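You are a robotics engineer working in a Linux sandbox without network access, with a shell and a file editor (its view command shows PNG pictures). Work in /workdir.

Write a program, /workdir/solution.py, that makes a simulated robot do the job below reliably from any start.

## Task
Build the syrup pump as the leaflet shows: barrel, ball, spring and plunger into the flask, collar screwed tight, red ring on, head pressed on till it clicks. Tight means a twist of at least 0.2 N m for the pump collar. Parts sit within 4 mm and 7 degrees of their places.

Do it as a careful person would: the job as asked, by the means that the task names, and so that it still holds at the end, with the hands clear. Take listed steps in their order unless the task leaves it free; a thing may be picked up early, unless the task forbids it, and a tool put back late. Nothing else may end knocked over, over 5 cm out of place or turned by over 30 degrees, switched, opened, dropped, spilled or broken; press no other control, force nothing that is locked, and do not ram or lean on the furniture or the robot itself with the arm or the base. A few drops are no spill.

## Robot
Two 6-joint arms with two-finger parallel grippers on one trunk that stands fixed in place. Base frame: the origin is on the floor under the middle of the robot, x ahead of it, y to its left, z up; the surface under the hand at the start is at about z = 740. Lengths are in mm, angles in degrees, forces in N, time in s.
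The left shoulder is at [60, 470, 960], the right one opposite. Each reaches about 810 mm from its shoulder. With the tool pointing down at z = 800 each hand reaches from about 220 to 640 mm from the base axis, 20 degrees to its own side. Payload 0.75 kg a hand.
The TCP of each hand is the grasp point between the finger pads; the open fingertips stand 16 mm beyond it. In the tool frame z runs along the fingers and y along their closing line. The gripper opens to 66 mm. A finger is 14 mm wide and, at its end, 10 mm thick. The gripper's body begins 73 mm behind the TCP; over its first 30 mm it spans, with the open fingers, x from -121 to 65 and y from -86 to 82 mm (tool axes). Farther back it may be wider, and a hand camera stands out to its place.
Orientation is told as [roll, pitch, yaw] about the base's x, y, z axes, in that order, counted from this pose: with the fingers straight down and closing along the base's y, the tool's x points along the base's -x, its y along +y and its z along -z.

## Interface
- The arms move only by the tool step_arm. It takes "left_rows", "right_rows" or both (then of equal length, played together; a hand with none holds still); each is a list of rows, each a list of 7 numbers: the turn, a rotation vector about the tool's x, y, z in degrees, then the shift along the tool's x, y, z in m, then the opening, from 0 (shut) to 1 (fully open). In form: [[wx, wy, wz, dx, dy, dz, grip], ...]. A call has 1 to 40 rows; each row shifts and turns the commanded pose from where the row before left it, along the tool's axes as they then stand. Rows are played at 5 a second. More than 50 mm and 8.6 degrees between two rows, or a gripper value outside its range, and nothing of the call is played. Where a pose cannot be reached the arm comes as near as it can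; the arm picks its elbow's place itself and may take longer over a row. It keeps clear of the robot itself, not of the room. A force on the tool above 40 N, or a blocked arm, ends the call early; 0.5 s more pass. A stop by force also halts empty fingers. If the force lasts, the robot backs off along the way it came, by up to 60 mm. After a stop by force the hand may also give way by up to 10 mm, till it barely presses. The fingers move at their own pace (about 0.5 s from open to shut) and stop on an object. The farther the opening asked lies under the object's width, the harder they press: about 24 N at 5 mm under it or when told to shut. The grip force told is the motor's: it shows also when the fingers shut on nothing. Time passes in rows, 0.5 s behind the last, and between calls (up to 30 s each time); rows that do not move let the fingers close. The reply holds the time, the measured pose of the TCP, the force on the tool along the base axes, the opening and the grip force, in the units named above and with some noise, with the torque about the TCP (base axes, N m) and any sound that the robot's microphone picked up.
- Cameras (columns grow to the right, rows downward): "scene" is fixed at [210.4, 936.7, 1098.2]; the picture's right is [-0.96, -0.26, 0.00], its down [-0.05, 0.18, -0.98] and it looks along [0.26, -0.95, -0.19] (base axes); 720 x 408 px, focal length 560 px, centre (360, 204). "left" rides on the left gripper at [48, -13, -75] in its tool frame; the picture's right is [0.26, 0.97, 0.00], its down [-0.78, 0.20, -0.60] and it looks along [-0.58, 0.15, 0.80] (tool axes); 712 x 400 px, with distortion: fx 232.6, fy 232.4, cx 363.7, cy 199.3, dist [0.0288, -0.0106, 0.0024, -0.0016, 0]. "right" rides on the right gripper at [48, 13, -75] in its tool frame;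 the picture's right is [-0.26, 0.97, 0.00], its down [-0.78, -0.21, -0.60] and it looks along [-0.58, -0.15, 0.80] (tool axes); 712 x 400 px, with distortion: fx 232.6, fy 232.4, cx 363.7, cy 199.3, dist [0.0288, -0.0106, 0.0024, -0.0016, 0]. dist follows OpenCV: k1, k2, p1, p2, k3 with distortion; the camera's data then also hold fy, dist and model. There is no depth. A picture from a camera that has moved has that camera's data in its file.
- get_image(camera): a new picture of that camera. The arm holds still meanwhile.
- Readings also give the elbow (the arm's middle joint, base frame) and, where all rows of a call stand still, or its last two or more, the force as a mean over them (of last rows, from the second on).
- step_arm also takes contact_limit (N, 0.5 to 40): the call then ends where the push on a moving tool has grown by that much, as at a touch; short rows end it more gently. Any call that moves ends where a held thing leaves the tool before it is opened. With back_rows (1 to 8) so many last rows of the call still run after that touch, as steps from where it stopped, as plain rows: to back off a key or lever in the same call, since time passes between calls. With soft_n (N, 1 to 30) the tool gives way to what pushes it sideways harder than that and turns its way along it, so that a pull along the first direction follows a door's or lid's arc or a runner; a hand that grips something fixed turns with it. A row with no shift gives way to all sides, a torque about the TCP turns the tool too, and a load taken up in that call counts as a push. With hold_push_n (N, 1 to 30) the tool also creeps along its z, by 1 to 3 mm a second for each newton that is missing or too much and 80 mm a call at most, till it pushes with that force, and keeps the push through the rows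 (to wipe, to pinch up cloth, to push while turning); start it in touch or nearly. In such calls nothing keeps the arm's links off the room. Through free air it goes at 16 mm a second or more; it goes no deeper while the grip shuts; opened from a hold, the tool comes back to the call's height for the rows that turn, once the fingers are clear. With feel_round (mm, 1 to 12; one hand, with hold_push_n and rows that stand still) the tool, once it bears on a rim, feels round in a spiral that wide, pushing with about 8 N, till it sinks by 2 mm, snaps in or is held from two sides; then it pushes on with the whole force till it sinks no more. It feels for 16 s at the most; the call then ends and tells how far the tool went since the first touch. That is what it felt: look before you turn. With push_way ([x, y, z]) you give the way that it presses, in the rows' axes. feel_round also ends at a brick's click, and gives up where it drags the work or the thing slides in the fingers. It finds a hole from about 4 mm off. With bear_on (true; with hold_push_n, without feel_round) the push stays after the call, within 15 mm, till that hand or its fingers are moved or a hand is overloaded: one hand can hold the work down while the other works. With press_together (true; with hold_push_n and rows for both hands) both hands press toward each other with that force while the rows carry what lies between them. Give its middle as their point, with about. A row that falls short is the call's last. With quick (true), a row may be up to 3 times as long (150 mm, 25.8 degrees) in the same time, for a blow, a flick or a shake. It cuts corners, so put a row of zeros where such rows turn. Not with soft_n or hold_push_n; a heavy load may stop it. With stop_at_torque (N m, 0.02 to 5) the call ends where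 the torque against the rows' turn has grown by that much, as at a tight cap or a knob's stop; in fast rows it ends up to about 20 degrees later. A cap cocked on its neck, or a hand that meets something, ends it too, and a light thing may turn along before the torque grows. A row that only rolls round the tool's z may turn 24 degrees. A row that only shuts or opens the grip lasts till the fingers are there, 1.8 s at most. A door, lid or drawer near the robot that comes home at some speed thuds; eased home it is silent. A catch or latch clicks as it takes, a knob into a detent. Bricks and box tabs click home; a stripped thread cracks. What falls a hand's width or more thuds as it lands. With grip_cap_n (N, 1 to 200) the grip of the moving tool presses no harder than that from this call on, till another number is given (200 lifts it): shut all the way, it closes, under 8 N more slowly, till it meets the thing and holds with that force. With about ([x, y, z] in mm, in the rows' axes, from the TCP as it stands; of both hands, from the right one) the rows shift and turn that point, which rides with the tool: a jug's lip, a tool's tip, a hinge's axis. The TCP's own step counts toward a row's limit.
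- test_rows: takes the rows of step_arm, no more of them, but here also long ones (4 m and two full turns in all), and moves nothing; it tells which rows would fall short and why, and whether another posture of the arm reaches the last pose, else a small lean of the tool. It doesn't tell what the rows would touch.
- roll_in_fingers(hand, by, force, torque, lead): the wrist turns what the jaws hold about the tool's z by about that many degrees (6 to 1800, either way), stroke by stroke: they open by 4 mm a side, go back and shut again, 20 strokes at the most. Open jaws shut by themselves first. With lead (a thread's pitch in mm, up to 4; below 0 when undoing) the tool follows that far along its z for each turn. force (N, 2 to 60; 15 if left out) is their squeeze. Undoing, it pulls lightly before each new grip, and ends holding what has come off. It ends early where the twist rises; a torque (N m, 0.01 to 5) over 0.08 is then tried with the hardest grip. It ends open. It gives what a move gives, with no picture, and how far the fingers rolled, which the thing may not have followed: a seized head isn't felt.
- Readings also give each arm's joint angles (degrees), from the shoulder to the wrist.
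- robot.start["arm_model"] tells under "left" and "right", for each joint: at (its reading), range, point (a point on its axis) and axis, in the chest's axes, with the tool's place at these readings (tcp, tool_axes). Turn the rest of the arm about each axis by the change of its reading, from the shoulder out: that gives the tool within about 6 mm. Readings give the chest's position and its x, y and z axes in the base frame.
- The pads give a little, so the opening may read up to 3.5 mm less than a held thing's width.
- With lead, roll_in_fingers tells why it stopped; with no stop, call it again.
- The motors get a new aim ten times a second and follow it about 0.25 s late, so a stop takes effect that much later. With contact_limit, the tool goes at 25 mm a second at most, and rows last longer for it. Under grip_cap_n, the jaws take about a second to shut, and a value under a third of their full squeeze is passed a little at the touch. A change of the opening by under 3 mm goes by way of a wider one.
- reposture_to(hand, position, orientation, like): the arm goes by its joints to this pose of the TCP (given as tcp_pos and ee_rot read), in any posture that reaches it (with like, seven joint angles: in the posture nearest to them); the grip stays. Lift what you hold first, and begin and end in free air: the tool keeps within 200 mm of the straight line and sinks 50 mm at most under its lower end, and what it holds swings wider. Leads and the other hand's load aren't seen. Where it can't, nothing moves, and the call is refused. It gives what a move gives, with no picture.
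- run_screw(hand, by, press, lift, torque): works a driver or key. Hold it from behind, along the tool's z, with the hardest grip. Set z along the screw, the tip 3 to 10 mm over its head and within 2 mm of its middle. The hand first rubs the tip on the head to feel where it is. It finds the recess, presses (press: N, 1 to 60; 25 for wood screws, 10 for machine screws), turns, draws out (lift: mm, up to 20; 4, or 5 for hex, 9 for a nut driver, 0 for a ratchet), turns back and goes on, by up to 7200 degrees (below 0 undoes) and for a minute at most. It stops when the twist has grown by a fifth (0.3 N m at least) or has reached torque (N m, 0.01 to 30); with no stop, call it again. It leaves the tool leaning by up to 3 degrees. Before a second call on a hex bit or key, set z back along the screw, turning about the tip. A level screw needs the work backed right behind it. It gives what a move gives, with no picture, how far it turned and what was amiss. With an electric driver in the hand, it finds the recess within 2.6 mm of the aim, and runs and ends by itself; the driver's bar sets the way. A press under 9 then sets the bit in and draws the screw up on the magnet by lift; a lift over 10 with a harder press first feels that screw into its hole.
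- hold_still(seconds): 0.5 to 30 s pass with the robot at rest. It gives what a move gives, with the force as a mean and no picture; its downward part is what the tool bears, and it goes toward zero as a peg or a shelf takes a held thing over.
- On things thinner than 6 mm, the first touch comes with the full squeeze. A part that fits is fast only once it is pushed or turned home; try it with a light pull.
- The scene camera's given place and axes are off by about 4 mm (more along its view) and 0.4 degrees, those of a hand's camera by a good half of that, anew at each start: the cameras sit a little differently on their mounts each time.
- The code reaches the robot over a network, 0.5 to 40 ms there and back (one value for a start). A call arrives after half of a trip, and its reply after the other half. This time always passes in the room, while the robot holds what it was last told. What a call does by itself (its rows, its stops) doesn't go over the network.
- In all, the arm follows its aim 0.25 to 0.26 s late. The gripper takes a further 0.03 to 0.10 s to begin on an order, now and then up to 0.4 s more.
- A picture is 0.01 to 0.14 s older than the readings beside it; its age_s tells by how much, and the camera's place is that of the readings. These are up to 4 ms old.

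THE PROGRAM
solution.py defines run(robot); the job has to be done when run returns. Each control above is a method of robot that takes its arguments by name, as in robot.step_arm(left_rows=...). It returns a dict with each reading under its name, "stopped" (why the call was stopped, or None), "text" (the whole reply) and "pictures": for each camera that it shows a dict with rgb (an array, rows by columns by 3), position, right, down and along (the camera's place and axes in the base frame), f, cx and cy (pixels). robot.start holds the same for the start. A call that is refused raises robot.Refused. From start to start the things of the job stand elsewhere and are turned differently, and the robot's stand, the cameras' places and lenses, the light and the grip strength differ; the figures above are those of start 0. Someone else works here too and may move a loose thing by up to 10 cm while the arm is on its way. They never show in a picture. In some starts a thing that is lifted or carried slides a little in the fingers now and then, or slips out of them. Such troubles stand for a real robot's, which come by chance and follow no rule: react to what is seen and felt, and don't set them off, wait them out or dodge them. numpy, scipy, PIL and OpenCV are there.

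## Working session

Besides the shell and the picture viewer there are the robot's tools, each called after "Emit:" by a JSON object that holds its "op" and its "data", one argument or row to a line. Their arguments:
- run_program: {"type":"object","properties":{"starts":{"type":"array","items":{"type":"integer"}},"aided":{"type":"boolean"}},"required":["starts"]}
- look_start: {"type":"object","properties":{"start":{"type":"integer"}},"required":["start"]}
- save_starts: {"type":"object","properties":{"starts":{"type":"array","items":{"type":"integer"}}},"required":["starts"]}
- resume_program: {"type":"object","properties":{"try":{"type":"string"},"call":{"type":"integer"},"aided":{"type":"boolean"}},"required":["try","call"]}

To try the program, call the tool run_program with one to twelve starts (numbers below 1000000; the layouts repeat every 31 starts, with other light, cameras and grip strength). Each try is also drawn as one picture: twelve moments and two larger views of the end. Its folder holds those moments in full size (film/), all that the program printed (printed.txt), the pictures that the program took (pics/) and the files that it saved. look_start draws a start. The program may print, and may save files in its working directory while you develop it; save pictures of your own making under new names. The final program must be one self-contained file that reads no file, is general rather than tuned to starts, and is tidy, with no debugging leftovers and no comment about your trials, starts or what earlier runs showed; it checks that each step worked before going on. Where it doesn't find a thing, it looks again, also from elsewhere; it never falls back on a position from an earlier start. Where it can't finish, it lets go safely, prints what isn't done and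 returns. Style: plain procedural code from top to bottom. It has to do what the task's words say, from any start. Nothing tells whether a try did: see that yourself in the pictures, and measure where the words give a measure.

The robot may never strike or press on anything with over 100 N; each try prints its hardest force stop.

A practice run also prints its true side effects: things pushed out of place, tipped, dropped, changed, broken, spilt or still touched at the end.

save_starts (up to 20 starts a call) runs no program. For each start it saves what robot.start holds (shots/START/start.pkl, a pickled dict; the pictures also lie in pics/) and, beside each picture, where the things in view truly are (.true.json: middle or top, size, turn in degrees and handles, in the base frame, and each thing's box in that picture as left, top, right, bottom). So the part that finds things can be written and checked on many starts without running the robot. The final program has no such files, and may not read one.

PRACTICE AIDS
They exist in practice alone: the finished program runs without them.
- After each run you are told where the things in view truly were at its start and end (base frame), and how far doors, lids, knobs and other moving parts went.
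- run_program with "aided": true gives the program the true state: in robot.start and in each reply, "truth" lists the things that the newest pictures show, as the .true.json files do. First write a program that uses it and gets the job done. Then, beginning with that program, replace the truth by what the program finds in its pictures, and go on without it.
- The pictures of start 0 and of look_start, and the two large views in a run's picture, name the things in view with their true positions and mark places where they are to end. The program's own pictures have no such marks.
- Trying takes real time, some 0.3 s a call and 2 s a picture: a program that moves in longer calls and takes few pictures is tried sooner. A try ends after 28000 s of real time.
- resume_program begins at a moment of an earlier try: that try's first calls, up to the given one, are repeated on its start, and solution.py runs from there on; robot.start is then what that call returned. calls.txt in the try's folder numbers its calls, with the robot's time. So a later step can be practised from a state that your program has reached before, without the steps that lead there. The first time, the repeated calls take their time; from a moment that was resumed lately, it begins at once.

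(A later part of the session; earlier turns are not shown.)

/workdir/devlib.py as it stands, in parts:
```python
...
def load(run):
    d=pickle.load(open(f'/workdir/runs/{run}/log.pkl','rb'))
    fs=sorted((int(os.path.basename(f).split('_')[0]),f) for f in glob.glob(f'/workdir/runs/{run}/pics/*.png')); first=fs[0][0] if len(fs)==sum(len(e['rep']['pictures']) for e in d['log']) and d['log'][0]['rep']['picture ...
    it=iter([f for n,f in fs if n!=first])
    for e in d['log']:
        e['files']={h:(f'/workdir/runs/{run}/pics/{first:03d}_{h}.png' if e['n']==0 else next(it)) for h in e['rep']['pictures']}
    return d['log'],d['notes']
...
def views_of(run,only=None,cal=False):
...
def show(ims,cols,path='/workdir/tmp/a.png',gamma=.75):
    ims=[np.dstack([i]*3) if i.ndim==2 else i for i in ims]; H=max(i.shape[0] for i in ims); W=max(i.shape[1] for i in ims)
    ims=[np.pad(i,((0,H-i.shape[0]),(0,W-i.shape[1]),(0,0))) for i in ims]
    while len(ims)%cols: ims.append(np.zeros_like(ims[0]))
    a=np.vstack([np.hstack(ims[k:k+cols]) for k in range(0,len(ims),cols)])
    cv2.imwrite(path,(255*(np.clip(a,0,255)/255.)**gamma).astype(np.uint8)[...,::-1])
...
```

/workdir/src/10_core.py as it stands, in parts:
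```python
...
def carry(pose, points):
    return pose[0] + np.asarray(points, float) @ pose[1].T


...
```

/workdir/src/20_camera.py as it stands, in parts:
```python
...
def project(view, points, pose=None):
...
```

```bash
cd /workdir && cat src/40_outline.py src/50_room.py src/55_travel.py src/60_grasp.py
```

```text
# ---------------------------------------------------------------- fitting outlines to pictures

def hidden_by(solid, points, eye):
    """Whether the solid stands between each point and the eye."""
    profile, (place, axes) = solid
    points, eye = (points - place) @ axes, (eye - place) @ axes
    way = unit(eye - points)
    flat = (way[:, :2] ** 2).sum(1) + 1e-9
    middle = -(points[:, :2] * way[:, :2]).sum(1) / flat
    half = np.sqrt(np.maximum(middle ** 2 - ((points[:, :2] ** 2).sum(1) - profile[:, 0].max() ** 2) / flat, 0))
    ends = np.sort(([profile[:, 1].min(), profile[:, 1].max()] - points[:, 2:]) / (way[:, 2:] + 1e-9), 1)
    first = np.maximum(np.maximum(middle - half, ends[:, 0]), 0)
    last = np.minimum(np.minimum(middle + half, ends[:, 1]), np.linalg.norm(eye - points, axis=1))
    hidden = last > first
    steps = first[hidden, None] + (last - first)[hidden, None] * np.linspace(0.02, 0.98, 25)
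    spots = points[hidden, None] + way[hidden, None] * steps[..., None]
    hidden[hidden] = inside_profile(profile, np.hypot(spots[..., 0], spots[..., 1]), spots[..., 2]).any(1)
    return hidden


def solid_edges(solid, eye, spacing):
    """Points, tangents and outward directions on those rims and contours of a solid that face the eye."""
    profile, pose = solid
    eye = (eye - pose[0]) @ pose[1]
    steps = np.roll(profile, -1, 0) - profile
    along = unit(steps)
    normals = along[:, ::-1] * [1, -1]
    far = np.hypot(*eye[:2]) + 1e-6
    level = (normals * (profile - [0, eye[2]])).sum(1)
    rows = []
    for k, (r, z) in enumerate(profile):
        if r > 0.01:
            count = int(2 * np.pi * r / spacing) + 6
            angles = (np.arange(count) + 0.5) * 2 * np.pi / count
            before, after = (normals[j, 0] * far * np.cos(angles) > level[j] for j in (k - 1, k))
            convex = normals[k - 1] @ along[k] < 0
            sharp = along[k - 1] @ along[k] < 0.8
            lift = unit(normals[k - 1] + normals[k])
            rows += [(r, z, a, *lift, 0, 0, 1) for a in angles[((before ^ after) & convex) | (before & after & sharp)]]
        if abs(level[k]) < normals[k, 0] * far:
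            count = int(np.linalg.norm(steps[k]) / spacing + 0.7)
            angle = np.arccos(level[k] / (normals[k, 0] * far))
            rows += [(*(profile[k] + (j + 0.5) / count * steps[k]), side * angle, *normals[k], *along[k], 0)
                     for j in range(count) for side in (-1, 1)]
    r, z, angle, lift_r, lift_z, along_r, along_z, round_about = np.array(rows).reshape(-1, 8).T[..., None]
    angle = angle + np.arctan2(eye[1], eye[0])
    out = np.hstack([np.cos(angle), np.sin(angle), 0 * angle])
    return (carry(pose, r * out + z * UP), (along_r * out + along_z * UP + round_about * np.cross(UP, out)) @ pose[1].T,
            (lift_r * out + lift_z * UP) @ pose[1].T)


def edges_seen(view, solids, blockers=(), spacing=2.5):
    """Points and tangents on the edges that this view shows of the solids; spacing is in pixels."""
    eye = view["pose"][0]
    step = spacing * max(np.linalg.norm(eye - solids[0][1][0]), 80) / view["lens"]["f"]
    points, tangents, lifts = (np.vstack(part) for part in zip(*[solid_edges(solid, eye, step) for solid in solids]))
    seen = sample(free_of_fingers(view), project(view, points)) > 0.99
    for solid in [*solids, *blockers]:
        seen[seen] = ~hidden_by(solid, (points + 0.15 * lifts)[seen], eye)
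    return points[seen], tangents[seen]


def edge_picture(view):
    """The picture on a scale on which steps in dark and in light places count alike."""
    if "edges" not in view:
        view["edges"] = blur(np.sqrt(whitened(view) + 0.02), 0.6)
    return view["edges"]


def fit_pose(views, solids_at, spread, reaches=(5, 3, 2, 1.5), start=None, blockers=(), looseness=0.3):
    """Moves solids till their edges lie on those in the pictures.

    solids_at(x) gives the solids for unknowns x, which are expected at zero give or take their spread.
    Each camera may be off its place by about looseness. Returns x, the share of edges met and x's covariance.
    """
    size = len(spread)
    spread = np.r_[spread, [looseness] * 3 * len(views)]
    x = np.r_[np.zeros(size) if start is None else start, np.zeros(3 * len(views))]
    for reach in reaches:
        marks, wanted, solids = [], 0, solids_at(x[:size])
        for k, view in enumerate(views):
            pose = moved(view["pose"], x[size + 3 * k:][:3])
            points, tangents = edges_seen(view, solids, blockers)
            wanted += len(points)
            if len(points):
                pixels, normals = normals_of(view, points, tangents, pose)
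                offsets, heights = step_along(edge_picture(view), pixels, normals, reach)
                owners = np.argmin([abs(distance_to(solid, points)) for solid in solids], 0)
                for j, (_, frame) in enumerate(solids):
                    good = (heights > 0.02) & (owners == j)
                    marks.append((k, j, (points[good] - frame[0]) @ frame[1],
                                  (pixels + normals * offsets[:, None])[good], normals[good]))
        if wanted < 10:
            return x[:size], 0.0, np.diag(spread[:size] ** 2)

        def misfit(x):
            solids = solids_at(x[:size])
            return np.concatenate([((project(views[k], carry(solids[j][1], local) - x[size + 3 * k:][:3]) - seen)
                                    * normals).sum(1) for k, j, local, seen, normals in marks])

        x, errors, covariance = solve(misfit, x, spread, reach / 4, 1, max(reach / 2, 1))
    return x[:size], (abs(errors) < 0.7).sum() / wanted, covariance[:size, :size]


def nudged(pose, x, pivot):
    """The pose shifted by x[:3] and turned by x[3:6] about the point of its axis at the height pivot."""
    axes = turn(x[3:6]) @ pose[1]
    return pose[0] + x[:3] + pivot * (pose[1] - axes)[:, 2], axes


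# ---------------------------------------------------------------- keeping clear of things

HOLDERS = ((105, 5, 13, 8), (105, -75, 8, 45), (20, 40, 4.5, 11), (-100, 5, 4.5, 11), (-100, -75, 6.5, 12))
LEAFLET_HALF_WIDTH, LEAFLET_DEPTH, LEAFLET_HEIGHT = 210.0, 193.0, 265.0
STAND_FRONT, STAND_TOP = 190.0, 850.0


def box_points(low, high, spacing):
    lines = [np.linspace(a, b, int((b - a) / spacing) + 2) for a, b in zip(low, high)]
    grid = np.stack(np.meshgrid(*lines), -1).reshape(-1, 3)
    return grid[((grid == low) | (grid == high)).any(1)]


def finger_points():
    points = []
    for z in (17, 13, 8, 2, -5, -13, -22, -31, -40, -50, -62, -73):
        low = np.interp(z, [-60, 17], [-29, -1.5])
        high = np.interp(z, [-73, -58, -43, -38, 17], [20, 28, 28, 20, 9])
        inner, outer = np.interp(z, [-60, 17], [7, 0]), np.interp(z, [-40, 17], [27.5, 4])
        points += [(x, y, z) for x in np.linspace(low, high, 3 if z > 0 else 4) for y in (inner, outer)]
    return np.array(points)


FINGER_POINTS = finger_points()
BODY_POINTS = np.vstack([box_points((-29, -80, -106), (24, 80, -74), 18), box_points((-116, -30, -130), (-70, 30, -92), 20),
                         box_points((-28, -28, -215), (28, 28, -120), 28)])
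CAMERA_POINTS = box_points((42, -23, -93), (63, -4, -73), 11)


def board_pose():
    return np.r_[STATE["board"][:2], BOARD_Z], about_z(STATE["board"][2])


def past_board_edge(points):
    place, axes = board_pose()
    return (abs(((points - place) @ axes)[..., :2]) - BOARD_HALF).max(-1)


def floor_under(point):
    return BOARD_Z if past_board_edge(point) < 0 else TABLE_Z


def holders():
    return [rod(*carry(board_pose(), [(x, y, 0), (x, y, height)]), radius) for x, y, radius, height in HOLDERS]


def standing_solids(but=()):
    return holders() + [solid for name, pose in STATE["things"].items() if name not in but
                        for solid in solids_of(name, pose)]


def leaflet_distance(points):
    place, axes = STATE["leaflet"]
    x, y, z = ((points - place) @ axes).T
    front = (z * LEAFLET_DEPTH - x * LEAFLET_HEIGHT) / np.hypot(LEAFLET_DEPTH, LEAFLET_HEIGHT)
    return np.max([front, abs(y) - LEAFLET_HALF_WIDTH, z - LEAFLET_HEIGHT, x - LEAFLET_DEPTH], 0)


def floor_distance(points):
    return np.minimum(points[:, 2] - TABLE_Z, np.maximum(points[:, 2] - BOARD_Z, past_board_edge(points)))


def gap_to(solids, points, radii=0.0, enough=30.0):
    """The least distance from balls round these points to the solids, as far as it is under enough."""
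    radii = np.broadcast_to(radii, len(points))
    for solid in solids:
        profile, (place, axes) = solid
        middle = profile[:, 1].max() / 2
        near = np.linalg.norm(points - place - middle * axes[:, 2], axis=1) - radii \
            < np.hypot(profile[:, 0].max(), middle) + enough
        if near.any():
            enough = min(enough, (distance_to(solid, points[near]) - radii[near]).min())
    return enough


def arm_points(hand, q, width):
    """Balls that cover the arm, the fingers' first, with their radii."""
    elbow, wrist, axes, _ = links(hand, q + joint_error(hand, q))
    fingers = np.vstack([on_finger(FINGER_POINTS, width, side) for side in (-1, 1)])
    body = np.vstack([BODY_POINTS, CAMERA_POINTS * [1, SIDE[hand], 1]])
    points = np.vstack([carry((wrist + WRIST_TO_TCP * axes[:, 2], axes), np.vstack([fingers, body])),
                        np.linspace(wrist, elbow, 9)])
    return points, np.repeat([0.0, 3.0, 40.0], [len(fingers), len(body), 9])


def arm_gaps(hand, q, width, solids, load=None):
    """How far the arm, with the points of its load, is from the things, and how far from the table."""
    points, radii = arm_points(hand, q, width)
    if load is not None:
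        points, radii = np.vstack([points, carry(true_pose(hand, q), load)]), np.r_[radii, np.zeros(len(load))]
    stand = np.maximum(points[:, 0] - STAND_FRONT, points[:, 2] - STAND_TOP)
    room = (np.minimum(leaflet_distance(points) - 8, stand) - radii).min()
    return gap_to(solids, points, radii, min(room, 30.0)), (floor_distance(points) - radii).min()


def reachable(hand, pose, margin=0.0):
    """The readings for this pose, or None where the arm can't take it."""
    q = joints_for(hand, *pose)
    return q if joint_margin(q) > margin else None


def load_of(hand):
    """Points, in the tool's axes, on what the hand holds."""
    arm = STATE[hand]
    return surface_points(solids_of(arm["holds"], arm["in_hand"]), 12) if arm["holds"] else None


def is_clear(hand, path, width, solids, load=None, things=6.0, table=4.0):
    for q in path:
        if joint_margin(q) < -3:
            return False
        to_things, to_table = arm_gaps(hand, q, width, solids, load)
        if to_things < things or to_table < table:
            return False
    return True


def plan_way(hand, start, goal, width, solids, load):
    """The stops of a move by the joints that keeps clear of everything, or None."""
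    def leg(a, b, ends):
        path = np.array(joint_path(hand, a, b, 14))
        places = np.array([forward(hand, q)[0] for q in path])
        from_ends = np.min([np.linalg.norm(places - forward(hand, q)[0], axis=1) + gap / 0.3 for q, gap in ends], 0)
        return all(is_clear(hand, [q], width, solids, load, margin, margin)
                   for q, margin in zip(path, np.minimum(0.3 * from_ends, 22)))

    ends = [(q, min(*arm_gaps(hand, q, width, solids, load), 12) - 4) for q in (start, goal)]
    raised = np.array([0, -1, 0, 0, 0, 0])
    drawn_in = np.array([0, -1, 0.7, 0, 0, 0])
    lifts = [k * way for way in (raised, drawn_in) for k in (6, 13, 22, 34)]
    outs, backs = ([q] + [q + lift for lift in lifts if leg(q, q + lift, ends)] for q in (start, goal))
    for i, j in sorted(np.ndindex(len(outs), len(backs)),
                       key=lambda pair: abs(outs[pair[0]] - start).sum() + abs(backs[pair[1]] - goal).sum()):
        if leg(outs[i], backs[j], ends):
            return [outs[i]] * (i > 0) + [backs[j]] + [goal] * (j > 0)
    return None


def travel(hand, goal):
    """Takes the arm through free air to these readings."""
    arm = STATE[hand]
    if arm.get("lost"):
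        renew_command(hand)
    stops = plan_way(hand, arm["q"], goal, arm["width"], standing_solids(), load_of(hand))
    if stops is None:
        raise Trouble(f"the {hand} arm finds no clear way")
    legs = zip([arm["q"]] + stops, stops)
    stopped = follow(hand, [q for a, b in legs for q in joint_path(hand, a, b, 25 if arm["holds"] else 35)])
    if not stopped and abs(arm["q"] - goal).max() > 3:
        lose_command(hand)
        stopped = "it fell short"
    if stopped:
        raise Trouble(f"the {hand} arm was stopped on its way: {stopped}")


# ---------------------------------------------------------------- choosing grips

# Where on its axis a part is taken, and how wide it is there.
GRIP = {"barrel": (102, 23.5), "ball": (6, 12), "spring": (22, 15.2), "plunger": (60, 10), "collar": (10, 43),
        "ring": (6.5, 22), "head": (22, 32)}
HOVER = 35.0


def opening_for(name):
    return min(GRIP[name][1] + 16, FULL_OPEN)


def tool_for(pose, in_hand):
    """The tool's pose that gives the held part this pose."""
    axes = pose[1] @ in_hand[1].T
    return pose[0] - axes @ in_hand[0], axes


def lean_of(in_hand):
    """The angle from the fingers to the held part's axis: 0 as when taken from straight above,
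    more than 0 with the camera on the upper side."""
    axis = in_hand[1][:, 2]
    return np.degrees(np.arctan2(axis[0], -axis[2]))


def grip_options(hand, name, pose):
    """Tool poses within reach that would pinch the part across its axis, each with its cost."""
    axis = pose[1][:, 2]
    centre = carry(pose, (0, 0, GRIP[name][0]))
    level = unit(np.cross(UP, axis) + 1e-6 * heading(bearing(centre - shoulder(hand)) + 90))
    options = []
    for around in range(0, 360, 10):
        across = turn(around * axis) @ level
        if abs(across[2]) > 0.55:
            continue
        down = unit(across[2] * across - UP)
        for tilt in range(-55, 56, 5):
            along = turn(tilt * across) @ down
            axes = np.column_stack([np.cross(across, along), across, along])
            place = centre - axes @ [3, 0, 9]
            tips = carry((place, axes), [(x, y, 17) for x in (-1, 9) for y in (-0.5 * opening_for(name), 0.5 * opening_for(name))])
            short = max(2.0 - floor_distance(tips).min(), 0) / -along[2]
            q = reachable(hand, (place - short * along, axes)) if short < 5.5 else None
            if q is not None:
                cost = abs(tilt) / 10 + 8 * abs(across[2]) + short / 3 + max(12 - joint_margin(q), 0) / 6 + abs(q[5]) / 150
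                options.append((cost, (place - short * along, axes)))
    return options


def grip_gap(hand, name, pose, tool):
    """The room that a grip leaves to other things; below zero if it can't be done."""
    others = standing_solids(but=(name,))
    gaps = []
    for lift, width in ((0, opening_for(name)), (0, GRIP[name][1]), (12, opening_for(name)), (HOVER, FULL_OPEN)):
        q = reachable(hand, moved(tool, lift * UP), -1)
        if q is None:
            return -1
        to_things, to_table = arm_gaps(hand, q, width, others)
        points, radii = arm_points(hand, q, width)
        to_part = gap_to(solids_of(name, pose)[0 if width > GRIP[name][1] else 1:], points, radii)
        body_to_table = (floor_distance(points) - radii)[2 * len(FINGER_POINTS):].min()
        if to_table < 1 or to_part < 3 or to_things < 2.5 or body_to_table < 3:
            return -1
        gaps.append(min(to_things, 2 * body_to_table))
    return min(gaps)


def best_grip(name, pose, hands, extra_cost, limit=250):
    """The best (hand, tool pose) to take the part. extra_cost(hand, in_hand) is None for a useless grip."""
    options = []
    for hand in hands:
        for cost, tool in grip_options(hand, name, pose):
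            extra = extra_cost(hand, relative(tool, pose))
            if extra is not None:
                options.append((cost + extra, hand, tool))
    best, best_cost = None, np.inf
    for cost, hand, tool in sorted(options, key=lambda option: option[0])[:limit]:
        if cost >= best_cost:
            break
        gap = grip_gap(hand, name, pose, tool)
        if gap > 0 and cost + max(14 - gap, 0) / 2.5 < best_cost:
            best, best_cost = (hand, tool), cost + max(14 - gap, 0) / 2.5
    return best
```

```bash
cd /workdir && cat exp/lib.py exp/e4.py build.sh dev_wrap.py devlib.py py tmp/notes.py tmp/lay.py
```

```text
PARK = [18, -12, 112, 0, 81, 18]
SURVEY = {"left": [[70, -3, 121, -42, 52, 99], [55, 32, 59, 8, 95, 40], [63, 36, 50, 0, 80, 60], [54, 45, 39, -15, 71, 28], [42, 3, 110, 43, 49, -58], [2, 6, 107, 46, 63, -73], [22, -2, 105, 8, 71, -84], [40, 5, 106, -27, 45, -24]],
"right": [[60, -25, 134, -40, 62, 18], [36, 16, 91, 17, 52, 76], [57, 33, 63, -24, 82, 91], [57, 51, 31, -25, 78, 61], [46, 41, 37, 3, 98, 7], [42, 29, 67, -16, 106, -69], [25, 6, 109, 52, 41, -45], [22, 4, 107, 31, 39, -20]]}
import pickle as _pk, os as _os
def x_axes(az,tilt): return about_z(az)@about_y(180-tilt)
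def x_survey(robot):
    begin(robot)
    first={h:make_view(h,robot.start['pictures'][h]) for h in HANDS}; V=[]
    for h in HANDS:
        move_joints(h,PARK); renew_command(h)
    for h in HANDS:
        set_grip(h,0)
        for k,q in enumerate(SURVEY[h]):
            move_joints(h,q); V.append(look(h))
        for w in(30,66):
            set_grip(h,w); V.append(look(h))
        calibrate_mount(h,[first[h]]+V[-2:])
        move_joints(h,PARK)
    for v in V: v['pose']=camera_pose(v['hand'],v['q'])
    print('cal',calibrate_joints(V),STATE['board'])
    STATE['tb']=truth('board'); STATE['T']={}
    for e in robot.log:
        for t in e['rep'].get('truth') or []: STATE['T'][t['name'].split()[-1]]=t
    return V
def x_save(name):
    _pk.dump({k:v for k,v in STATE.items() if k not in('robot','reply')},open(f'/workdir/tmp/state_{name}.pkl','wb')); print('saved',name,'at call',STATE['robot'].n)
def x_resume(robot,name):
    STATE.clear(); STATE.update(_pk.load(open(f'/workdir/tmp/state_{name}.pkl','rb'))); STATE['robot']=robot
    if 'left_tcp_pos' in robot.start: take_reply(robot.start)
def x_truth(name):
    t=truth(name)
    if t: STATE['T'][name]=t
    return STATE['T'][name]
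def where(name):
    b=STATE['tb']; c=np.array(x_truth(name)['centre'],float); B=STATE['board']
    return np.r_[B[:2],0]+about_z(B[2]-wrap(b['yaw']+90))@(c-[*b['centre'][:2],0])
def x_ok(h,p,R):
    q=joints_for(h,p,R); return joint_margin(q)>0 and np.linalg.norm(true_pose(h,q)[0]-p)<1 and q[2]>JOINT_LOW[2]
def x_go(h,p,R,high=960):
    p0,R0=tool_pose(h)
    def up(p,R):
        q=joints_for(h,p,R)
        while true_pose(h,q)[0][2]<high: q=q-[0,1,0,0,0,0]
        return q
    move_joints(h,up(p0,R0)); move_joints(h,up(p,R)); return move_joints(h,joints_for(h,p,R),20)
def x_settle(h,p,R,tol=.8,n=8):
    goal=joints_for(h,p,R); a=STATE[h]
    for k in range(n):
        e=tool_pose(h)[0]-p
        if np.hypot(*e[:2])<tol and abs(e[2])<2*tol: break
        play(h,[a['command']+(goal-a['q'])*.8])
    return tool_pose(h)[0]-p
def x_pose(t,B=None,b=None):
    name=t['name'].split()[-1]; c=np.array(t['centre'],float); d=0
    if b is not None:
        d=B[2]-wrap(b['yaw']+90); c=np.r_[B[:2],0]+about_z(d)@(c-[*b['centre'][:2],0])
    if name=='leaflet': return np.r_[c[:2],740]-96.5*heading(t['yaw']+90+d),about_z(t['yaw']+90+d)
    R=about_z(t['yaw']-90+d)@about_y(t['tilt'] if name!='ball' else 0)
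    return c-R@[19.5*(name=='head'),0,HEIGHT[name]/2],R
def x_true(name): return x_pose(x_truth(name),STATE['board'],STATE['tb'])
def x_world():
    STATE['things']={n:x_true(n) for n in SHAPES if n in STATE['T']}; STATE['leaflet']=x_true('leaflet')
def x_note(tag,v,solids): NOTES.append((tag,STATE['robot'].n,v['pose'],solids))
def x_fit(name,views,pose,upright=True):
    sp=[4,4,2]+([.4,.4] if upright else [3,3])+[5 if name=='head' or not upright else .01]
    x,sc,C=fit_pose(views,lambda x:solids_of(name,nudged(pose,x,HEIGHT[name]/2)),sp,(8,5,3,2,1.5,1.5),blockers=standing_solids(but=(name,)))
    P=nudged(pose,x,HEIGHT[name]/2); print(' fit',name,x,'%.2f'%sc,np.sqrt(np.diag(C))[:3]); x_note(name,views[-1],solids_of(name,P)); return P
def x_inhand(h):
    a=STATE[h]; name=a['holds']; v=look(h); w=dict(v,pose=camera_in_tool(h)); w['white']=whitened(v); P=a['in_hand']
    x,sc,C=fit_pose([w],lambda x:solids_of(name,nudged(P,x,GRIP[name][0])),[1.5,.7,1.5,1,3,1],(8,5,3,2,1.5,1.5),looseness=.1)
    a['in_hand']=nudged(P,x,GRIP[name][0]); print(' inhand',name,x,'%.2f'%sc,np.sqrt(np.diag(C)),'grip pt',carry(a['in_hand'],(0,0,GRIP[name][0])),'lean %.1f'%lean_of(a['in_hand'])); x_note('held',w,solids_of(name,a['in_hand'])); return v
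def x_take(name,hands,extra=lambda h,i:0):
    x_world(); P=STATE['things'][name]; h,tool=best_grip(name,P,hands,extra); a=STATE[h]; set_grip(h,66)
    q=joints_for(h,*moved(tool,70*UP)); V=[]
    for d in(-70*np.sign(q[5]),70*np.sign(q[5]),0):
        if is_clear(h,[q+[0,0,0,0,0,d]],66,standing_solids()): travel(h,q+[0,0,0,0,0,d]); V.append(look(h)); break
    travel(h,joints_for(h,*moved(tool,HOVER*UP))); V.append(look(h))
    P2=x_fit(name,V,x_true(name),abs(P[1][2,2])>.99); tool=chain(P2,relative(P,tool)); STATE['things'][name]=P2
    set_grip(h,opening_for(name)); move_straight(h,moved(tool,8*UP),6); settle(h,moved(tool,8*UP),level=1.2,height=3); move_straight(h,tool,2); print(' settle',settle(h,tool,level=1.2))
    T=tool_pose(h); w=set_grip(h,0); print(' width',w,STATE['reply'][h+'_gripper_force'],tool_pose(h)[0]-T[0])
    a['holds']=name; I=relative(T,STATE['things'].pop(name)); c=carry(I,(0,0,GRIP[name][0])); a['in_hand']=moved(I,[0,-c[1],0])
    move_straight(h,moved(tool,HOVER*UP),5); x_inhand(h); print(' truth',truth(name),a['width']); return h
def x_mate_tool(h,P,lifts,prefer=0):
    a=STATE[h]; best=None
    for yaw in range(0,360,10):
        tool=tool_for((P[0],P[1]@about_z(yaw)),a['in_hand']); Q=[reachable(h,moved(tool,l*UP),3) for l in lifts]
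        if any(q is None for q in Q) or not is_clear(h,Q,a['width']+14,standing_solids(),None,2): continue
        c=abs(Q[0][5]-prefer)/100+abs(Q[0][3])/100+max(25-min(joint_margin(q) for q in Q),0)/10
        if best is None or c<best[0]: best=(c,yaw)
    return P[0],P[1]@about_z(best[1])
def run(robot):
    x_resume(robot,'s13'); h='left'; a=STATE[h]
    for g in HANDS: STATE[g]['holds']=None
    x_take('barrel',['left']); a=STATE[h]
    F=STATE['things']['flask']; top=carry(F,(0,0,150))
    P=x_mate_tool(h,(top-[0,0,88],np.eye(3)),(0,30,60,100)); tool=tool_for(P,a['in_hand']); print(joints_for(h,*tool))
    travel(h,joints_for(h,*moved(tool,100*UP))); v=x_inhand(h)
    F=STATE['things']['flask']=x_fit('flask',[v],F); top=carry(F,(0,0,150)); P=(top-[0,0,88],P[1]); tool=tool_for(P,a['in_hand'])
    move_straight(h,moved(tool,35*UP),6); v=x_inhand(h)
    F=STATE['things']['flask']=x_fit('flask',[v],F); top=carry(F,(0,0,150)); P=(top-[0,0,88],P[1]); tool=tool_for(P,a['in_hand'])
    pt=carry(a['in_hand'],(0,0,68)); print(settle(h,moved(tool,30*UP),pt)); move_straight(h,tool,2); print('left',carry(tool,pt)-carry(tool_pose(h),pt),STATE['reply']['left_ft_force']); x_inhand(h); print(truth('barrel'),truth('flask'))
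    set_grip(h,40); look(h); print(truth('barrel'),STATE['reply']['text'][-300:]); a['holds']=None
    set_grip(h,66); move_straight(h,moved(tool,50*UP)); STATE['things']['barrel']=(top-[0,0,135],np.eye(3))
    for az in(-60,30):
        travel(h,joints_for(h,top+[0,0,30],x_axes(az,0))); v=look(h); x_note('barrel',v,solids_of('barrel',STATE['things']['barrel']))
    x_save('s13b')
#!/bin/bash
# build.sh [extra files...] : development build
cat src/*.py "$@" dev_wrap.py > solution.py
python3 -m py_compile solution.py

# ---- development only
import pickle as _pickle, traceback as _tb, time as _time
class _Rec:
    def __init__(s,r): s.r=r; s.start=r.start; s.Refused=r.Refused; s.log=[]; s.n=0; s._put('start',{},r.start)
    def _put(s,name,kw,rep):
        d={k:v for k,v in rep.items() if k!='pictures'}; d['pictures']={c:{k:v for k,v in p.items() if k!='rgb'} for c,p in (rep.get('pictures') or {}).items()}
        s.log.append(dict(n=s.n,name=name,kw=kw,rep=d,cal={h:{k:np.copy(v) for k,v in STATE[h].items() if k in('offsets','flex','mount','command','q','width')} for h in HANDS if h in STATE}))
    def __getattr__(s,name):
        def f(**kw):
            s.n+=1; rep=getattr(s.r,name)(**kw); s._put(name,kw,rep); return rep
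        return f
NOTES=[]
def truth(name):
    for e in STATE['robot'].log[::-1]:
        for t in e['rep'].get('truth') or []:
            if name==t['name'].split()[-1]: return t
_run=run
def run(robot):
    np.set_printoptions(precision=2,suppress=True,linewidth=200)
    r=_Rec(robot); t=_time.time()
    try: _run(r)
    except Exception: print(_tb.format_exc())
    finally:
        _pickle.dump(dict(log=r.log,notes=NOTES),open('log.pkl','wb'))
import glob, pickle, os, sys
for _f in sorted(glob.glob('/workdir/src/*.py')): exec(compile(open(_f).read(),_f,'exec'))
np.set_printoptions(precision=2,suppress=True,linewidth=200)
def load(run):
    d=pickle.load(open(f'/workdir/runs/{run}/log.pkl','rb'))
    fs=sorted((int(os.path.basename(f).split('_')[0]),f) for f in glob.glob(f'/workdir/runs/{run}/pics/*.png')); first=fs[0][0] if len(fs)==sum(len(e['rep']['pictures']) for e in d['log']) and d['log'][0]['rep']['pictures'] else -1
    it=iter([f for n,f in fs if n!=first])
    for e in d['log']:
        e['files']={h:(f'/workdir/runs/{run}/pics/{first:03d}_{h}.png' if e['n']==0 else next(it)) for h in e['rep']['pictures']}
    return d['log'],d['notes']
def getpic(run,e,h):
    p=dict(e['rep']['pictures'][h]); p['rgb']=cv2.imread(e['files'][h])[...,::-1].copy(); return p
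def reset():
    STATE.clear()
    for h in HANDS: STATE[h]={"offsets": np.zeros(6), "flex": np.zeros(6), "mount": np.zeros(6), "grip": 66.0}
def views_of(run,only=None,cal=False):
    L,_=load(run); reset(); out=[]
    for e in L:
        if 'left_tcp_pos' in e['rep']: take_reply(e['rep'])
        for h in e['rep']['pictures']:
            if h in HANDS and (only is None or e['n'] in only):
                if cal and e['cal']:
                    for g in HANDS: STATE[g].update({k:e['cal'][g][k] for k in('offsets','flex','mount')})
                v=make_view(h,getpic(run,e,h)); v['n']=e['n']; out.append(v)
    return out
def truths(run):
    T={}
    for e in load(run)[0]:
        for t in e['rep'].get('truth') or []: T[t['name'].split()[-1]]=t
    return T
def show(ims,cols,path='/workdir/tmp/a.png',gamma=.75):
    ims=[np.dstack([i]*3) if i.ndim==2 else i for i in ims]; H=max(i.shape[0] for i in ims); W=max(i.shape[1] for i in ims)
    ims=[np.pad(i,((0,H-i.shape[0]),(0,W-i.shape[1]),(0,0))) for i in ims]
    while len(ims)%cols: ims.append(np.zeros_like(ims[0]))
    a=np.vstack([np.hstack(ims[k:k+cols]) for k in range(0,len(ims),cols)])
    cv2.imwrite(path,(255*(np.clip(a,0,255)/255.)**gamma).astype(np.uint8)[...,::-1])
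def calibrated(run):
    V=views_of(run,only=range(50))
    for h in HANDS: calibrate_mount(h,[v for v in V if v['hand']==h and v['width']>20])
    V=V[2:]
    for v in V: v['pose']=camera_pose(v['hand'],v['q'])
    m=calibrate_joints(V); return V,m
def overlay(v,solids,size=None,zoom=None,blockers=(),centre=None,out=400,text=''):
    pts,_=edges_seen(v,solids,blockers); allp=project(v,surface_points(solids,8))
    u=np.round((allp.min(0)+allp.max(0))/2 if centre is None else project(v,centre)); s=int(size or min(np.ptp(allp,axis=0).max()*1.2+14,400)); z=out/s
    im=cv2.warpAffine(whitened(v)*200,np.array([[z,0,out/2-z*u[0]],[0,z,out/2-z*u[1]]]),(out,out),flags=cv2.INTER_CUBIC)
    for q in project(v,pts): cv2.circle(im,tuple(np.round(((q-u)*z+out/2)*8).astype(int).tolist()),6,(0,255,0),-1,shift=3)
    im=im[::-1,::-1].copy(); cv2.putText(im,f"{v.get('n','')} {text}",(3,14),0,.5,(255,255,0),1); return im
#!/bin/bash
rm -f /workdir/tmp/a.png
cd /workdir; OMP_NUM_THREADS=1 OPENBLAS_NUM_THREADS=1 PYTHONPATH=$PYTHONPATH:/workdir exec python3 "$@"
from devlib import *
run=sys.argv[1]; L,N=load(run); N=[n for n in N if len(sys.argv)<5 or n[0] in sys.argv[4].split(',')]
V={v['n']:v for v in views_of(run,only=[n[1] for n in N],cal=True)}; ims=[]
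for tag,n,pose,solids in N:
    v=V[n]; w=dict(v,pose=pose); w['white']=whitened(v); ims.append(overlay(w,solids,out=int(sys.argv[2]),text=tag))
show(ims,int(sys.argv[3]),gamma=.7)
from devlib import *
import json,time
exec(open('exp/lib.py').read())
def layout(st):
    T={}
    for f in glob.glob(f'shots/{st}/pics/*.true.json'):
        for t in json.load(open(f))['things']: T[t['name'].split()[-1]]=t
    reset(); b=T['board']; STATE['board']=np.array([*b['centre'][:2],wrap(b['yaw']+90)],float)
    STATE['things']={n:x_pose(T[n]) for n in SHAPES if n in T}
    STATE['leaflet']=x_pose(T['leaflet']) if 'leaflet' in T else (np.array([660,300,740.]),np.eye(3))
    return T
if __name__=='__main__':
  for st in range(31):
    T=layout(st); s=''; t=time.time()
    for n in GRIP:
        if n not in T: s+=' '*17; continue
        P=STATE['things'][n]; s+=' '+n[:3]
        for h in HANDS:
            g=best_grip(n,P,[h],lambda h,i:0)
            s+='   -  ' if g is None else ' %2d/%-2d'%(angle_between(g[1][1][:,2],-UP),min(grip_gap(h,n,P,g[1]),9))
    print('%2d'%st,s,'%.0fs'%(time.time()-t))
```

View /workdir/start0/pics/000_scene.png

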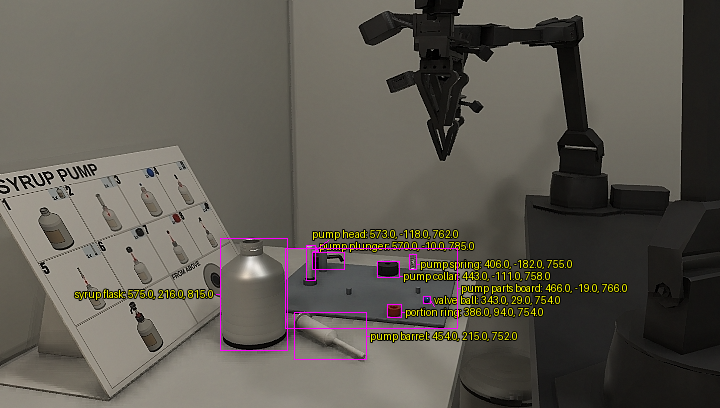

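```bash
cd /workdir && ls runs pics start0/pics runs/011_start13 runs/011_start13/film && cat runs/011_start13/printed.txt && tail -30 runs/011_start13/calls.txt | cut -c1-200; cat shots/13/pics/000_left.true.json | head -c 2500
```

```text
pics:

runs:
002_start1
004_start0
005_start15
005_start8
006_start0
006_start3
006_start5
006_start7
007_start0
007_start1
007_start2
007_start3
008_start26
008_start28
009_start13
010_start13
011_start13

runs/011_start13:
calls.txt
film
film.png
log.pkl
pics
printed.txt
solution.py

runs/011_start13/film:
00_0s.png
01_6s.png
02_20s.png
03_25s.png
04_33s.png
05_49s.png
06_57s.png
07_71s.png
08_77s.png
09_88s.png
10_104s.png
11_108s.png

start0/pics:
000_left.json
000_left.png
000_right.json
000_right.png
000_scene.json
000_scene.png
 fit barrel [-0.72 -0.43  0.19 -0.5  -0.51 -0.36] 0.62 [0.22 0.22 0.3 ]
 settle [ 0.26 -0.48  0.46]
 width 21.9 32.4 [ 0.31 -0.39  0.49]
 inhand barrel [-0.36  0.02 -0.4   0.   -0.37  0.04] 0.35 [0.13 0.14 0.38 1.   0.2  0.12] grip pt [2.11 0.02 8.14] lean 86.3
 truth {'name': 'pump barrel', 'centre': [509.0, 82.0, 789.0], 'size': [32.0, 32.0, 138.0], 'yaw': -135.0, 'tilt': 86, 'foot_top_z': [766.0, 812.0]} 21.9
[ 75.4   33.5  118.47 -84.88  87.63 -26.21]
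 inhand barrel [-0.   -0.08  0.14 -0.04  3.23 -0.46] 0.51 [0.12 0.12 0.24 1.   0.16 0.12] grip pt [ 2.11 -0.06  8.28] lean 83.0
 fit flask [-0.5  -1.13  0.43  0.03 -0.06  0.  ] 0.55 [0.56 0.39 0.81]
 inhand barrel [-0.08 -0.06  0.03  0.02 -0.13  0.13] 0.39 [0.12 0.13 0.24 0.99 0.17 0.16] grip pt [ 2.03 -0.12  8.31] lean 83.2
 fit flask [ 1.37 -0.81 -0.29 -0.04 -0.41 -0.  ] 0.46 [0.43 0.33 0.73]
[ 0.17 -0.19  1.43]
left [-0.27  0.63  1.05] [-1.0, 4.0, 1.6]
 inhand barrel [ 0.07 -0.2  -0.18  0.03  0.07  0.27] 0.38 [0.13 0.13 0.27 0.99 0.19 0.15] grip pt [ 2.09 -0.32  8.13] lean 83.1
{'name': 'pump barrel', 'centre': [351.0, 190.0, 869.0], 'size': [32.0, 32.0, 138.0], 'yaw': 122.0, 'tilt': 0, 'foot_top_z': [800.0, 937.0]} {'name': 'syrup flask', 'centre': [351.0, 191.0, 815.0], 'size': [95.0, 95.0, 150.0], 'yaw': 98.0, 'tilt': 0, 'foot_top_z': [740.0, 890.0]}
{'name': 'pump barrel', 'centre': [351.0, 191.0, 824.0], 'size': [32.0, 32.0, 138.0], 'yaw': 126.0, 'tilt': 0, 'foot_top_z': [755.0, 893.0]} width: 65.8
right_gripper_force: 0.0
right_joint angles: [17.8, -12.6, 0.0, 112.3, -0.3, 81.4, 18.2]
right_elbow: [53.2, -471.1, 1265.8]
left joints allow a turn about the tool's z of: [140.0, -200.0]
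chest position: [-0.1, -0.1, 960.0]
chest axes: [[1.0, 0.0, 0.0], [0.0, 1.0, 0.0], [0.0, 0.0, 1.0]]
saved s13b at call 29
48 63.1 s step_arm
49 64.1 s step_arm
50 67.7 s step_arm
51 67.7 s get_image
52 71.1 s step_arm
53 71.1 s get_image
54 72.4 s step_arm
55 73.8 s step_arm
56 74.5 s step_arm
57 75.2 s step_arm
58 76.6 s step_arm
59 77.3 s step_arm
60 78.5 s step_arm
61 80.5 s step_arm
62 80.5 s get_image
63 88.1 s step_arm
64 88.1 s get_image
65 91.0 s step_arm
66 91.0 s get_image
67 91.9 s step_arm
68 95.4 s step_arm
69 95.5 s get_image
70 96.7 s step_arm
71 96.7 s get_image
72 97.9 s step_arm
73 99.6 s step_arm
74 104.4 s step_arm
75 104.5 s get_image
76 108.2 s step_arm
77 108.2 s get_image
{"time_s": 0.0, "things": [{"name": "syrup flask", "centre": [351.0, 191.0, 815.0], "size": [95.0, 95.0, 150.0], "yaw": 98.0, "tilt": 0, "foot_top_z": [740.0, 890.0], "box": [374, 65, 474, 170]}, {"name": "pump barrel", "centre": [508.0, 83.0, 752.0], "size": [32.0, 32.0, 138.0], "yaw": -135.0, "tilt": 86, "foot_top_z": [729.0, 775.0], "box": [283, 160, 356, 207]}, {"name": "valve ball", "centre": [381.0, -123.0, 754.0], "size": [12.0, 12.0, 12.0], "yaw": -63.0, "tilt": 0, "foot_top_z": [748.0, 760.0], "box": [144, 63, 157, 75]}, {"name": "pump spring", "centre": [459.0, -25.0, 763.0], "size": [16.0, 15.0, 30.0], "yaw": -12.0, "tilt": 0, "foot_top_z": [748.0, 778.0]}, {"name": "pump plunger", "centre": [480.0, -80.0, 785.0], "size": [17.0, 17.0, 74.0], "yaw": -90.0, "tilt": 0, "foot_top_z": [748.0, 822.0]}, {"name": "portion ring", "centre": [436.0, 138.0, 746.0], "size": [22.0, 22.0, 13.0], "yaw": -73.0, "tilt": 0, "foot_top_z": [740.0, 753.0], "box": [350, 146, 365, 163]}, {"name": "pump collar", "centre": [325.0, -171.0, 758.0], "size": [43.0, 43.0, 20.0], "yaw": 26.0, "tilt":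 0, "foot_top_z": [748.0, 768.0], "box": [47, -10, 114, 25]}, {"name": "pump head", "centre": [551.0, -228.0, 754.0], "size": [32.0, 71.0, 29.0], "yaw": 113.0, "tilt": 0, "foot_top_z": [740.0, 769.0]}, {"name": "pump parts board", "centre": [375.0, -85.0, 766.0], "size": [270.0, 320.0, 53.0], "yaw": -90.0, "tilt": 0, "foot_top_z": [740.0, 793.0], "box": [36, -10, 312, 196]}, {"name": "pump leaflet", "centre": [660.0, 180.0, 873.0], "size": [420.0, 193.0, 265.0], "yaw": -90.0, "tilt": 0, "foot_top_z": [740.0, 1005.0], "box": [172, 203, 485, 413]}]}
```

View /workdir/runs/011_start13/film.png

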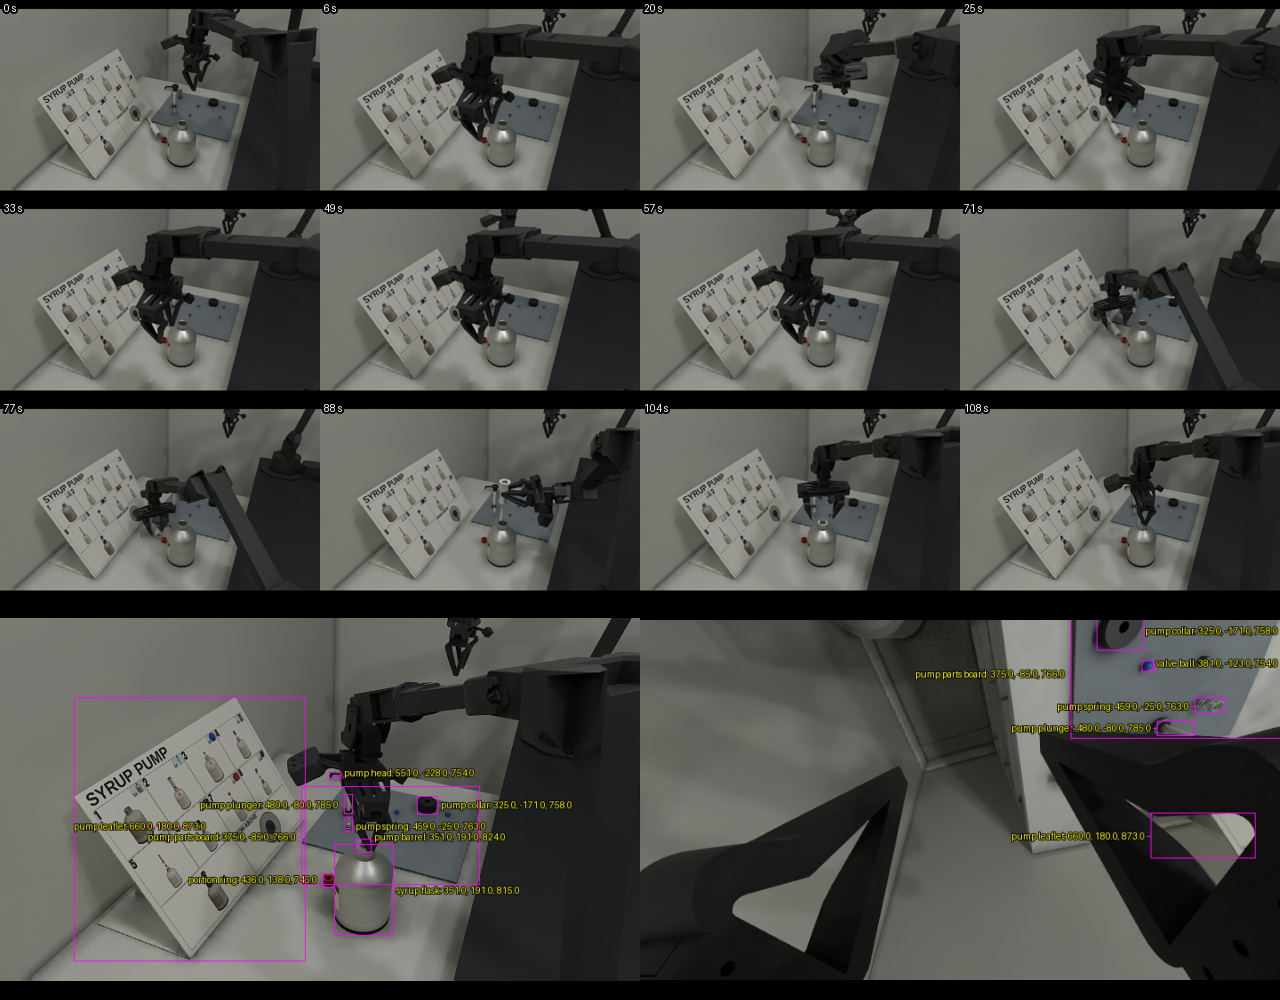

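```bash
cd /workdir && ls tmp runs/006_start0/pics runs/005_start8/pics | head -150; cat tmp/crops.py mont.py
```

```text
runs/005_start8/pics:
000_left.json
000_left.png
000_right.json
000_right.png
000_scene.json
000_scene.png
009_left.json
009_left.png
013_left.json
013_left.png
017_left.json
017_left.png
020_left.json
020_left.png
024_left.json
024_left.png
027_left.json
027_left.png
031_left.json
031_left.png
035_left.json
035_left.png
038_left.json
038_left.png
042_left.json
042_left.png
045_left.json
045_left.png
049_left.json
049_left.png
052_left.json
052_left.png
056_left.json
056_left.png
060_left.json
060_left.png
063_left.json
063_left.png
067_left.json
067_left.png
070_left.json
070_left.png
074_left.json
074_left.png
077_left.json
077_left.png
081_left.json
081_left.png
084_left.json
084_left.png
088_left.json
088_left.png
091_left.json
091_left.png
094_left.json
094_left.png
102_left.json
102_left.png
110_left.json
110_left.png
118_left.json
118_left.png
122_left.json
122_left.png
130_left.json
130_left.png
138_left.json
138_left.png
146_left.json
146_left.png
150_left.json
150_left.png
158_left.json
158_left.png
165_left.json
165_left.png
173_left.json
173_left.png
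177_left.json
177_left.png
185_left.json
185_left.png
192_left.json
192_left.png
200_left.json
200_left.png
204_left.json
204_left.png
212_left.json
212_left.png
219_left.json
219_left.png
227_left.json
227_left.png
231_left.json
231_left.png
239_left.json
239_left.png
246_left.json
246_left.png
253_left.json
253_left.png
258_left.json
258_left.png
263_right.json
263_right.png
267_right.json
267_right.png
270_right.json
270_right.png
273_right.json
273_right.png
277_right.json
277_right.png
280_right.json
280_right.png
283_right.json
283_right.png
286_right.json
286_right.png
290_right.json
290_right.png
293_right.json
293_right.png
296_right.json
296_right.png
300_right.json
300_right.png
303_right.json
303_right.png
307_right.json
307_right.png
310_right.json
310_right.png
313_right.json
313_right.png
316_right.json
316_right.png
320_right.json
320_right.png
323_right.json
323_right.png
326_right.json
326_right.png
330_right.json
330_right.png
333_right.json
333_right.png
336_right.json
from devlib import *
def crops(run,names,size=(70,70),zoom=4):
    L,N=load(run); ims=[]
    N=[n for n in N if n[0] in names]
    V={v['n']:v for v in views_of(run,only=[n[1] for n in N],cal=True)}
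    for name,n,daz,tilt,c in N:
        v=V[n]; c=np.array(c)
        if name=='flask': c[2]=875
        u=project(v,c)
        im=cv2.getRectSubPix(v['rgb'],size,tuple(float(x) for x in u))[::-1,::-1]
        im=cv2.resize(im,None,fx=zoom,fy=zoom,interpolation=cv2.INTER_CUBIC); cv2.putText(im,f'{n} {daz} {tilt}',(3,14),0,.5,(255,255,0),1); ims.append(im)
    return ims
if __name__=='__main__':
    ims=[]
    for run in sys.argv[1].split(','): ims+=crops(run,sys.argv[2].split(','),tuple(map(int,sys.argv[3].split(','))),float(sys.argv[4]))
    show(ims,int(sys.argv[5]))
import sys, cv2, numpy as np
# mont.py out cols scale [x0,y0,x1,y1|-] files...
out,cols,scale,crop=sys.argv[1],int(sys.argv[2]),float(sys.argv[3]),sys.argv[4]
ims=[]
for f in sys.argv[5:]:
    im=cv2.imread(f)
    if crop!='-':
        x0,y0,x1,y1=map(int,crop.split(',')); im=im[y0:y1,x0:x1]
    else: im=im[:400,:712]
    im=np.clip(255*(im/255.)**0.7,0,255).astype(np.uint8)
    im=cv2.resize(im,None,fx=scale,fy=scale,interpolation=cv2.INTER_CUBIC if scale>1 else cv2.INTER_AREA)
    cv2.putText(im,f.split('/')[-1][:-4],(3,14),0,0.45,(0,255,255),1)
    ims.append(im)
while len(ims)%cols: ims.append(np.zeros_like(ims[0]))
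cv2.imwrite(out,np.vstack([np.hstack(ims[k:k+cols]) for k in range(0,len(ims),cols)]))
```

```bash
cd /workdir && python3 -c "
import cv2,numpy as np
im=cv2.imread('shots/0/pics/000_scene.png')[140:408,0:260]
im=cv2.resize(im,None,fx=4,fy=4,interpolation=cv2.INTER_CUBIC)
cv2.imwrite('tmp/a.png',(255*(im/255.)**.7).astype(np.uint8))"
```

```text
(no output)
```

View /workdir/tmp/a.png

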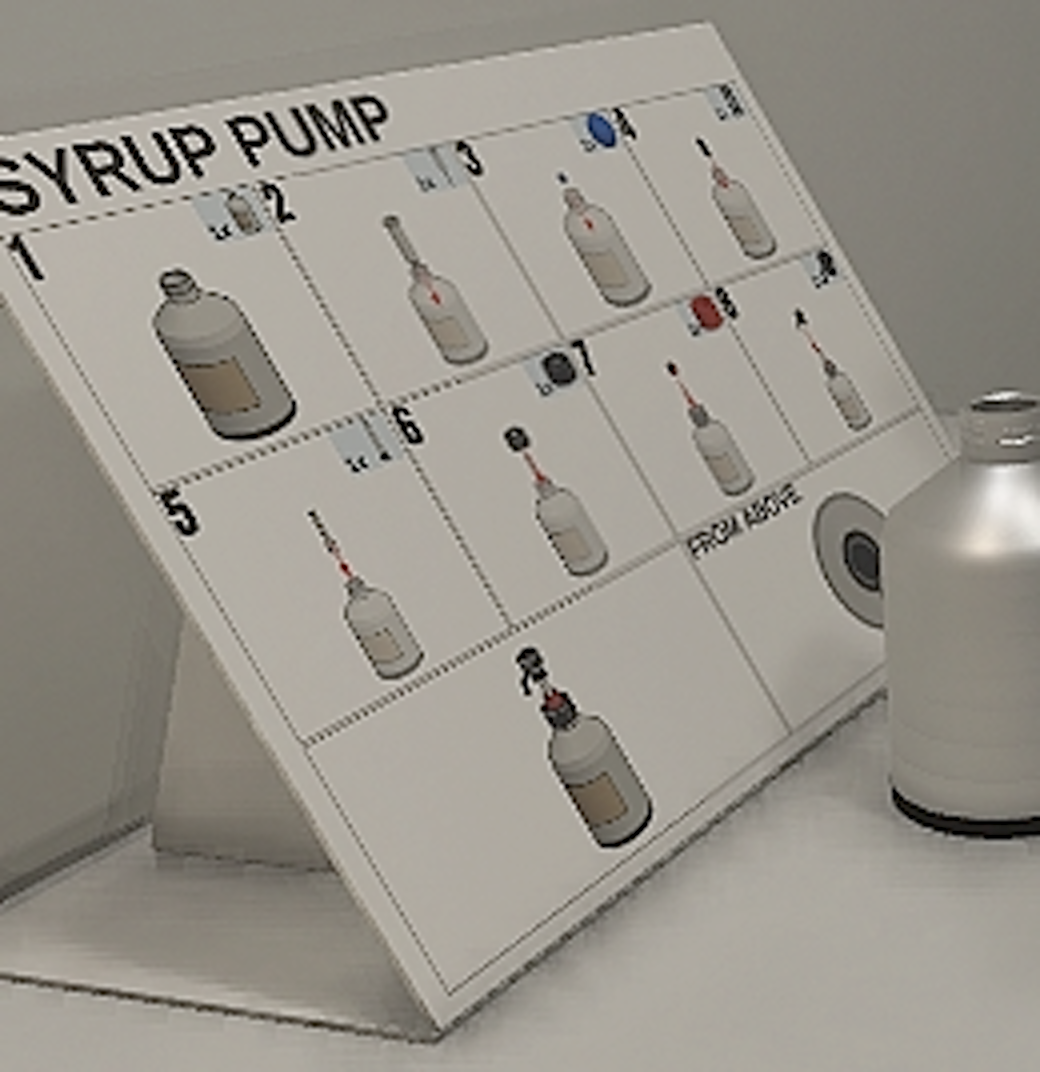

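```bash
cd /workdir && cat > tmp/t1.py <<'E'
from devlib import *
L,N=load('011_start13'); N=[n for n in N if n[0]=='barrel'][-2:]
V={v['n']:v for v in views_of('011_start13',only=[n[1] for n in N],cal=True)}
views=[V[n[1]] for n in N]; P=N[0][3][0][1]
print([v['pose'][0] for v in views],P)
ims=[]
for v in views:
    u=project(v,carry(P,(0,0,138)))
    ims.append(cv2.resize(cv2.getRectSubPix(v['rgb'],(110,110),tuple(map(float,u))),None,fx=6,fy=6,interpolation=cv2.INTER_CUBIC)[::-1,::-1])
show(ims,2,gamma=.8)
E
./py tmp/t1.py; cp tmp/a.png tmp/b.png; (./py tmp/lay.py > tmp/lay.txt 2>&1 &)
```

```text
[array([317.6 , 230.73, 997.76]), array([318.28, 161.61, 996.65])] (array([352.54, 197.13, 755.14]), array([[1., 0., 0.],
       [0., 1., 0.],
       [0., 0., 1.]]))
```

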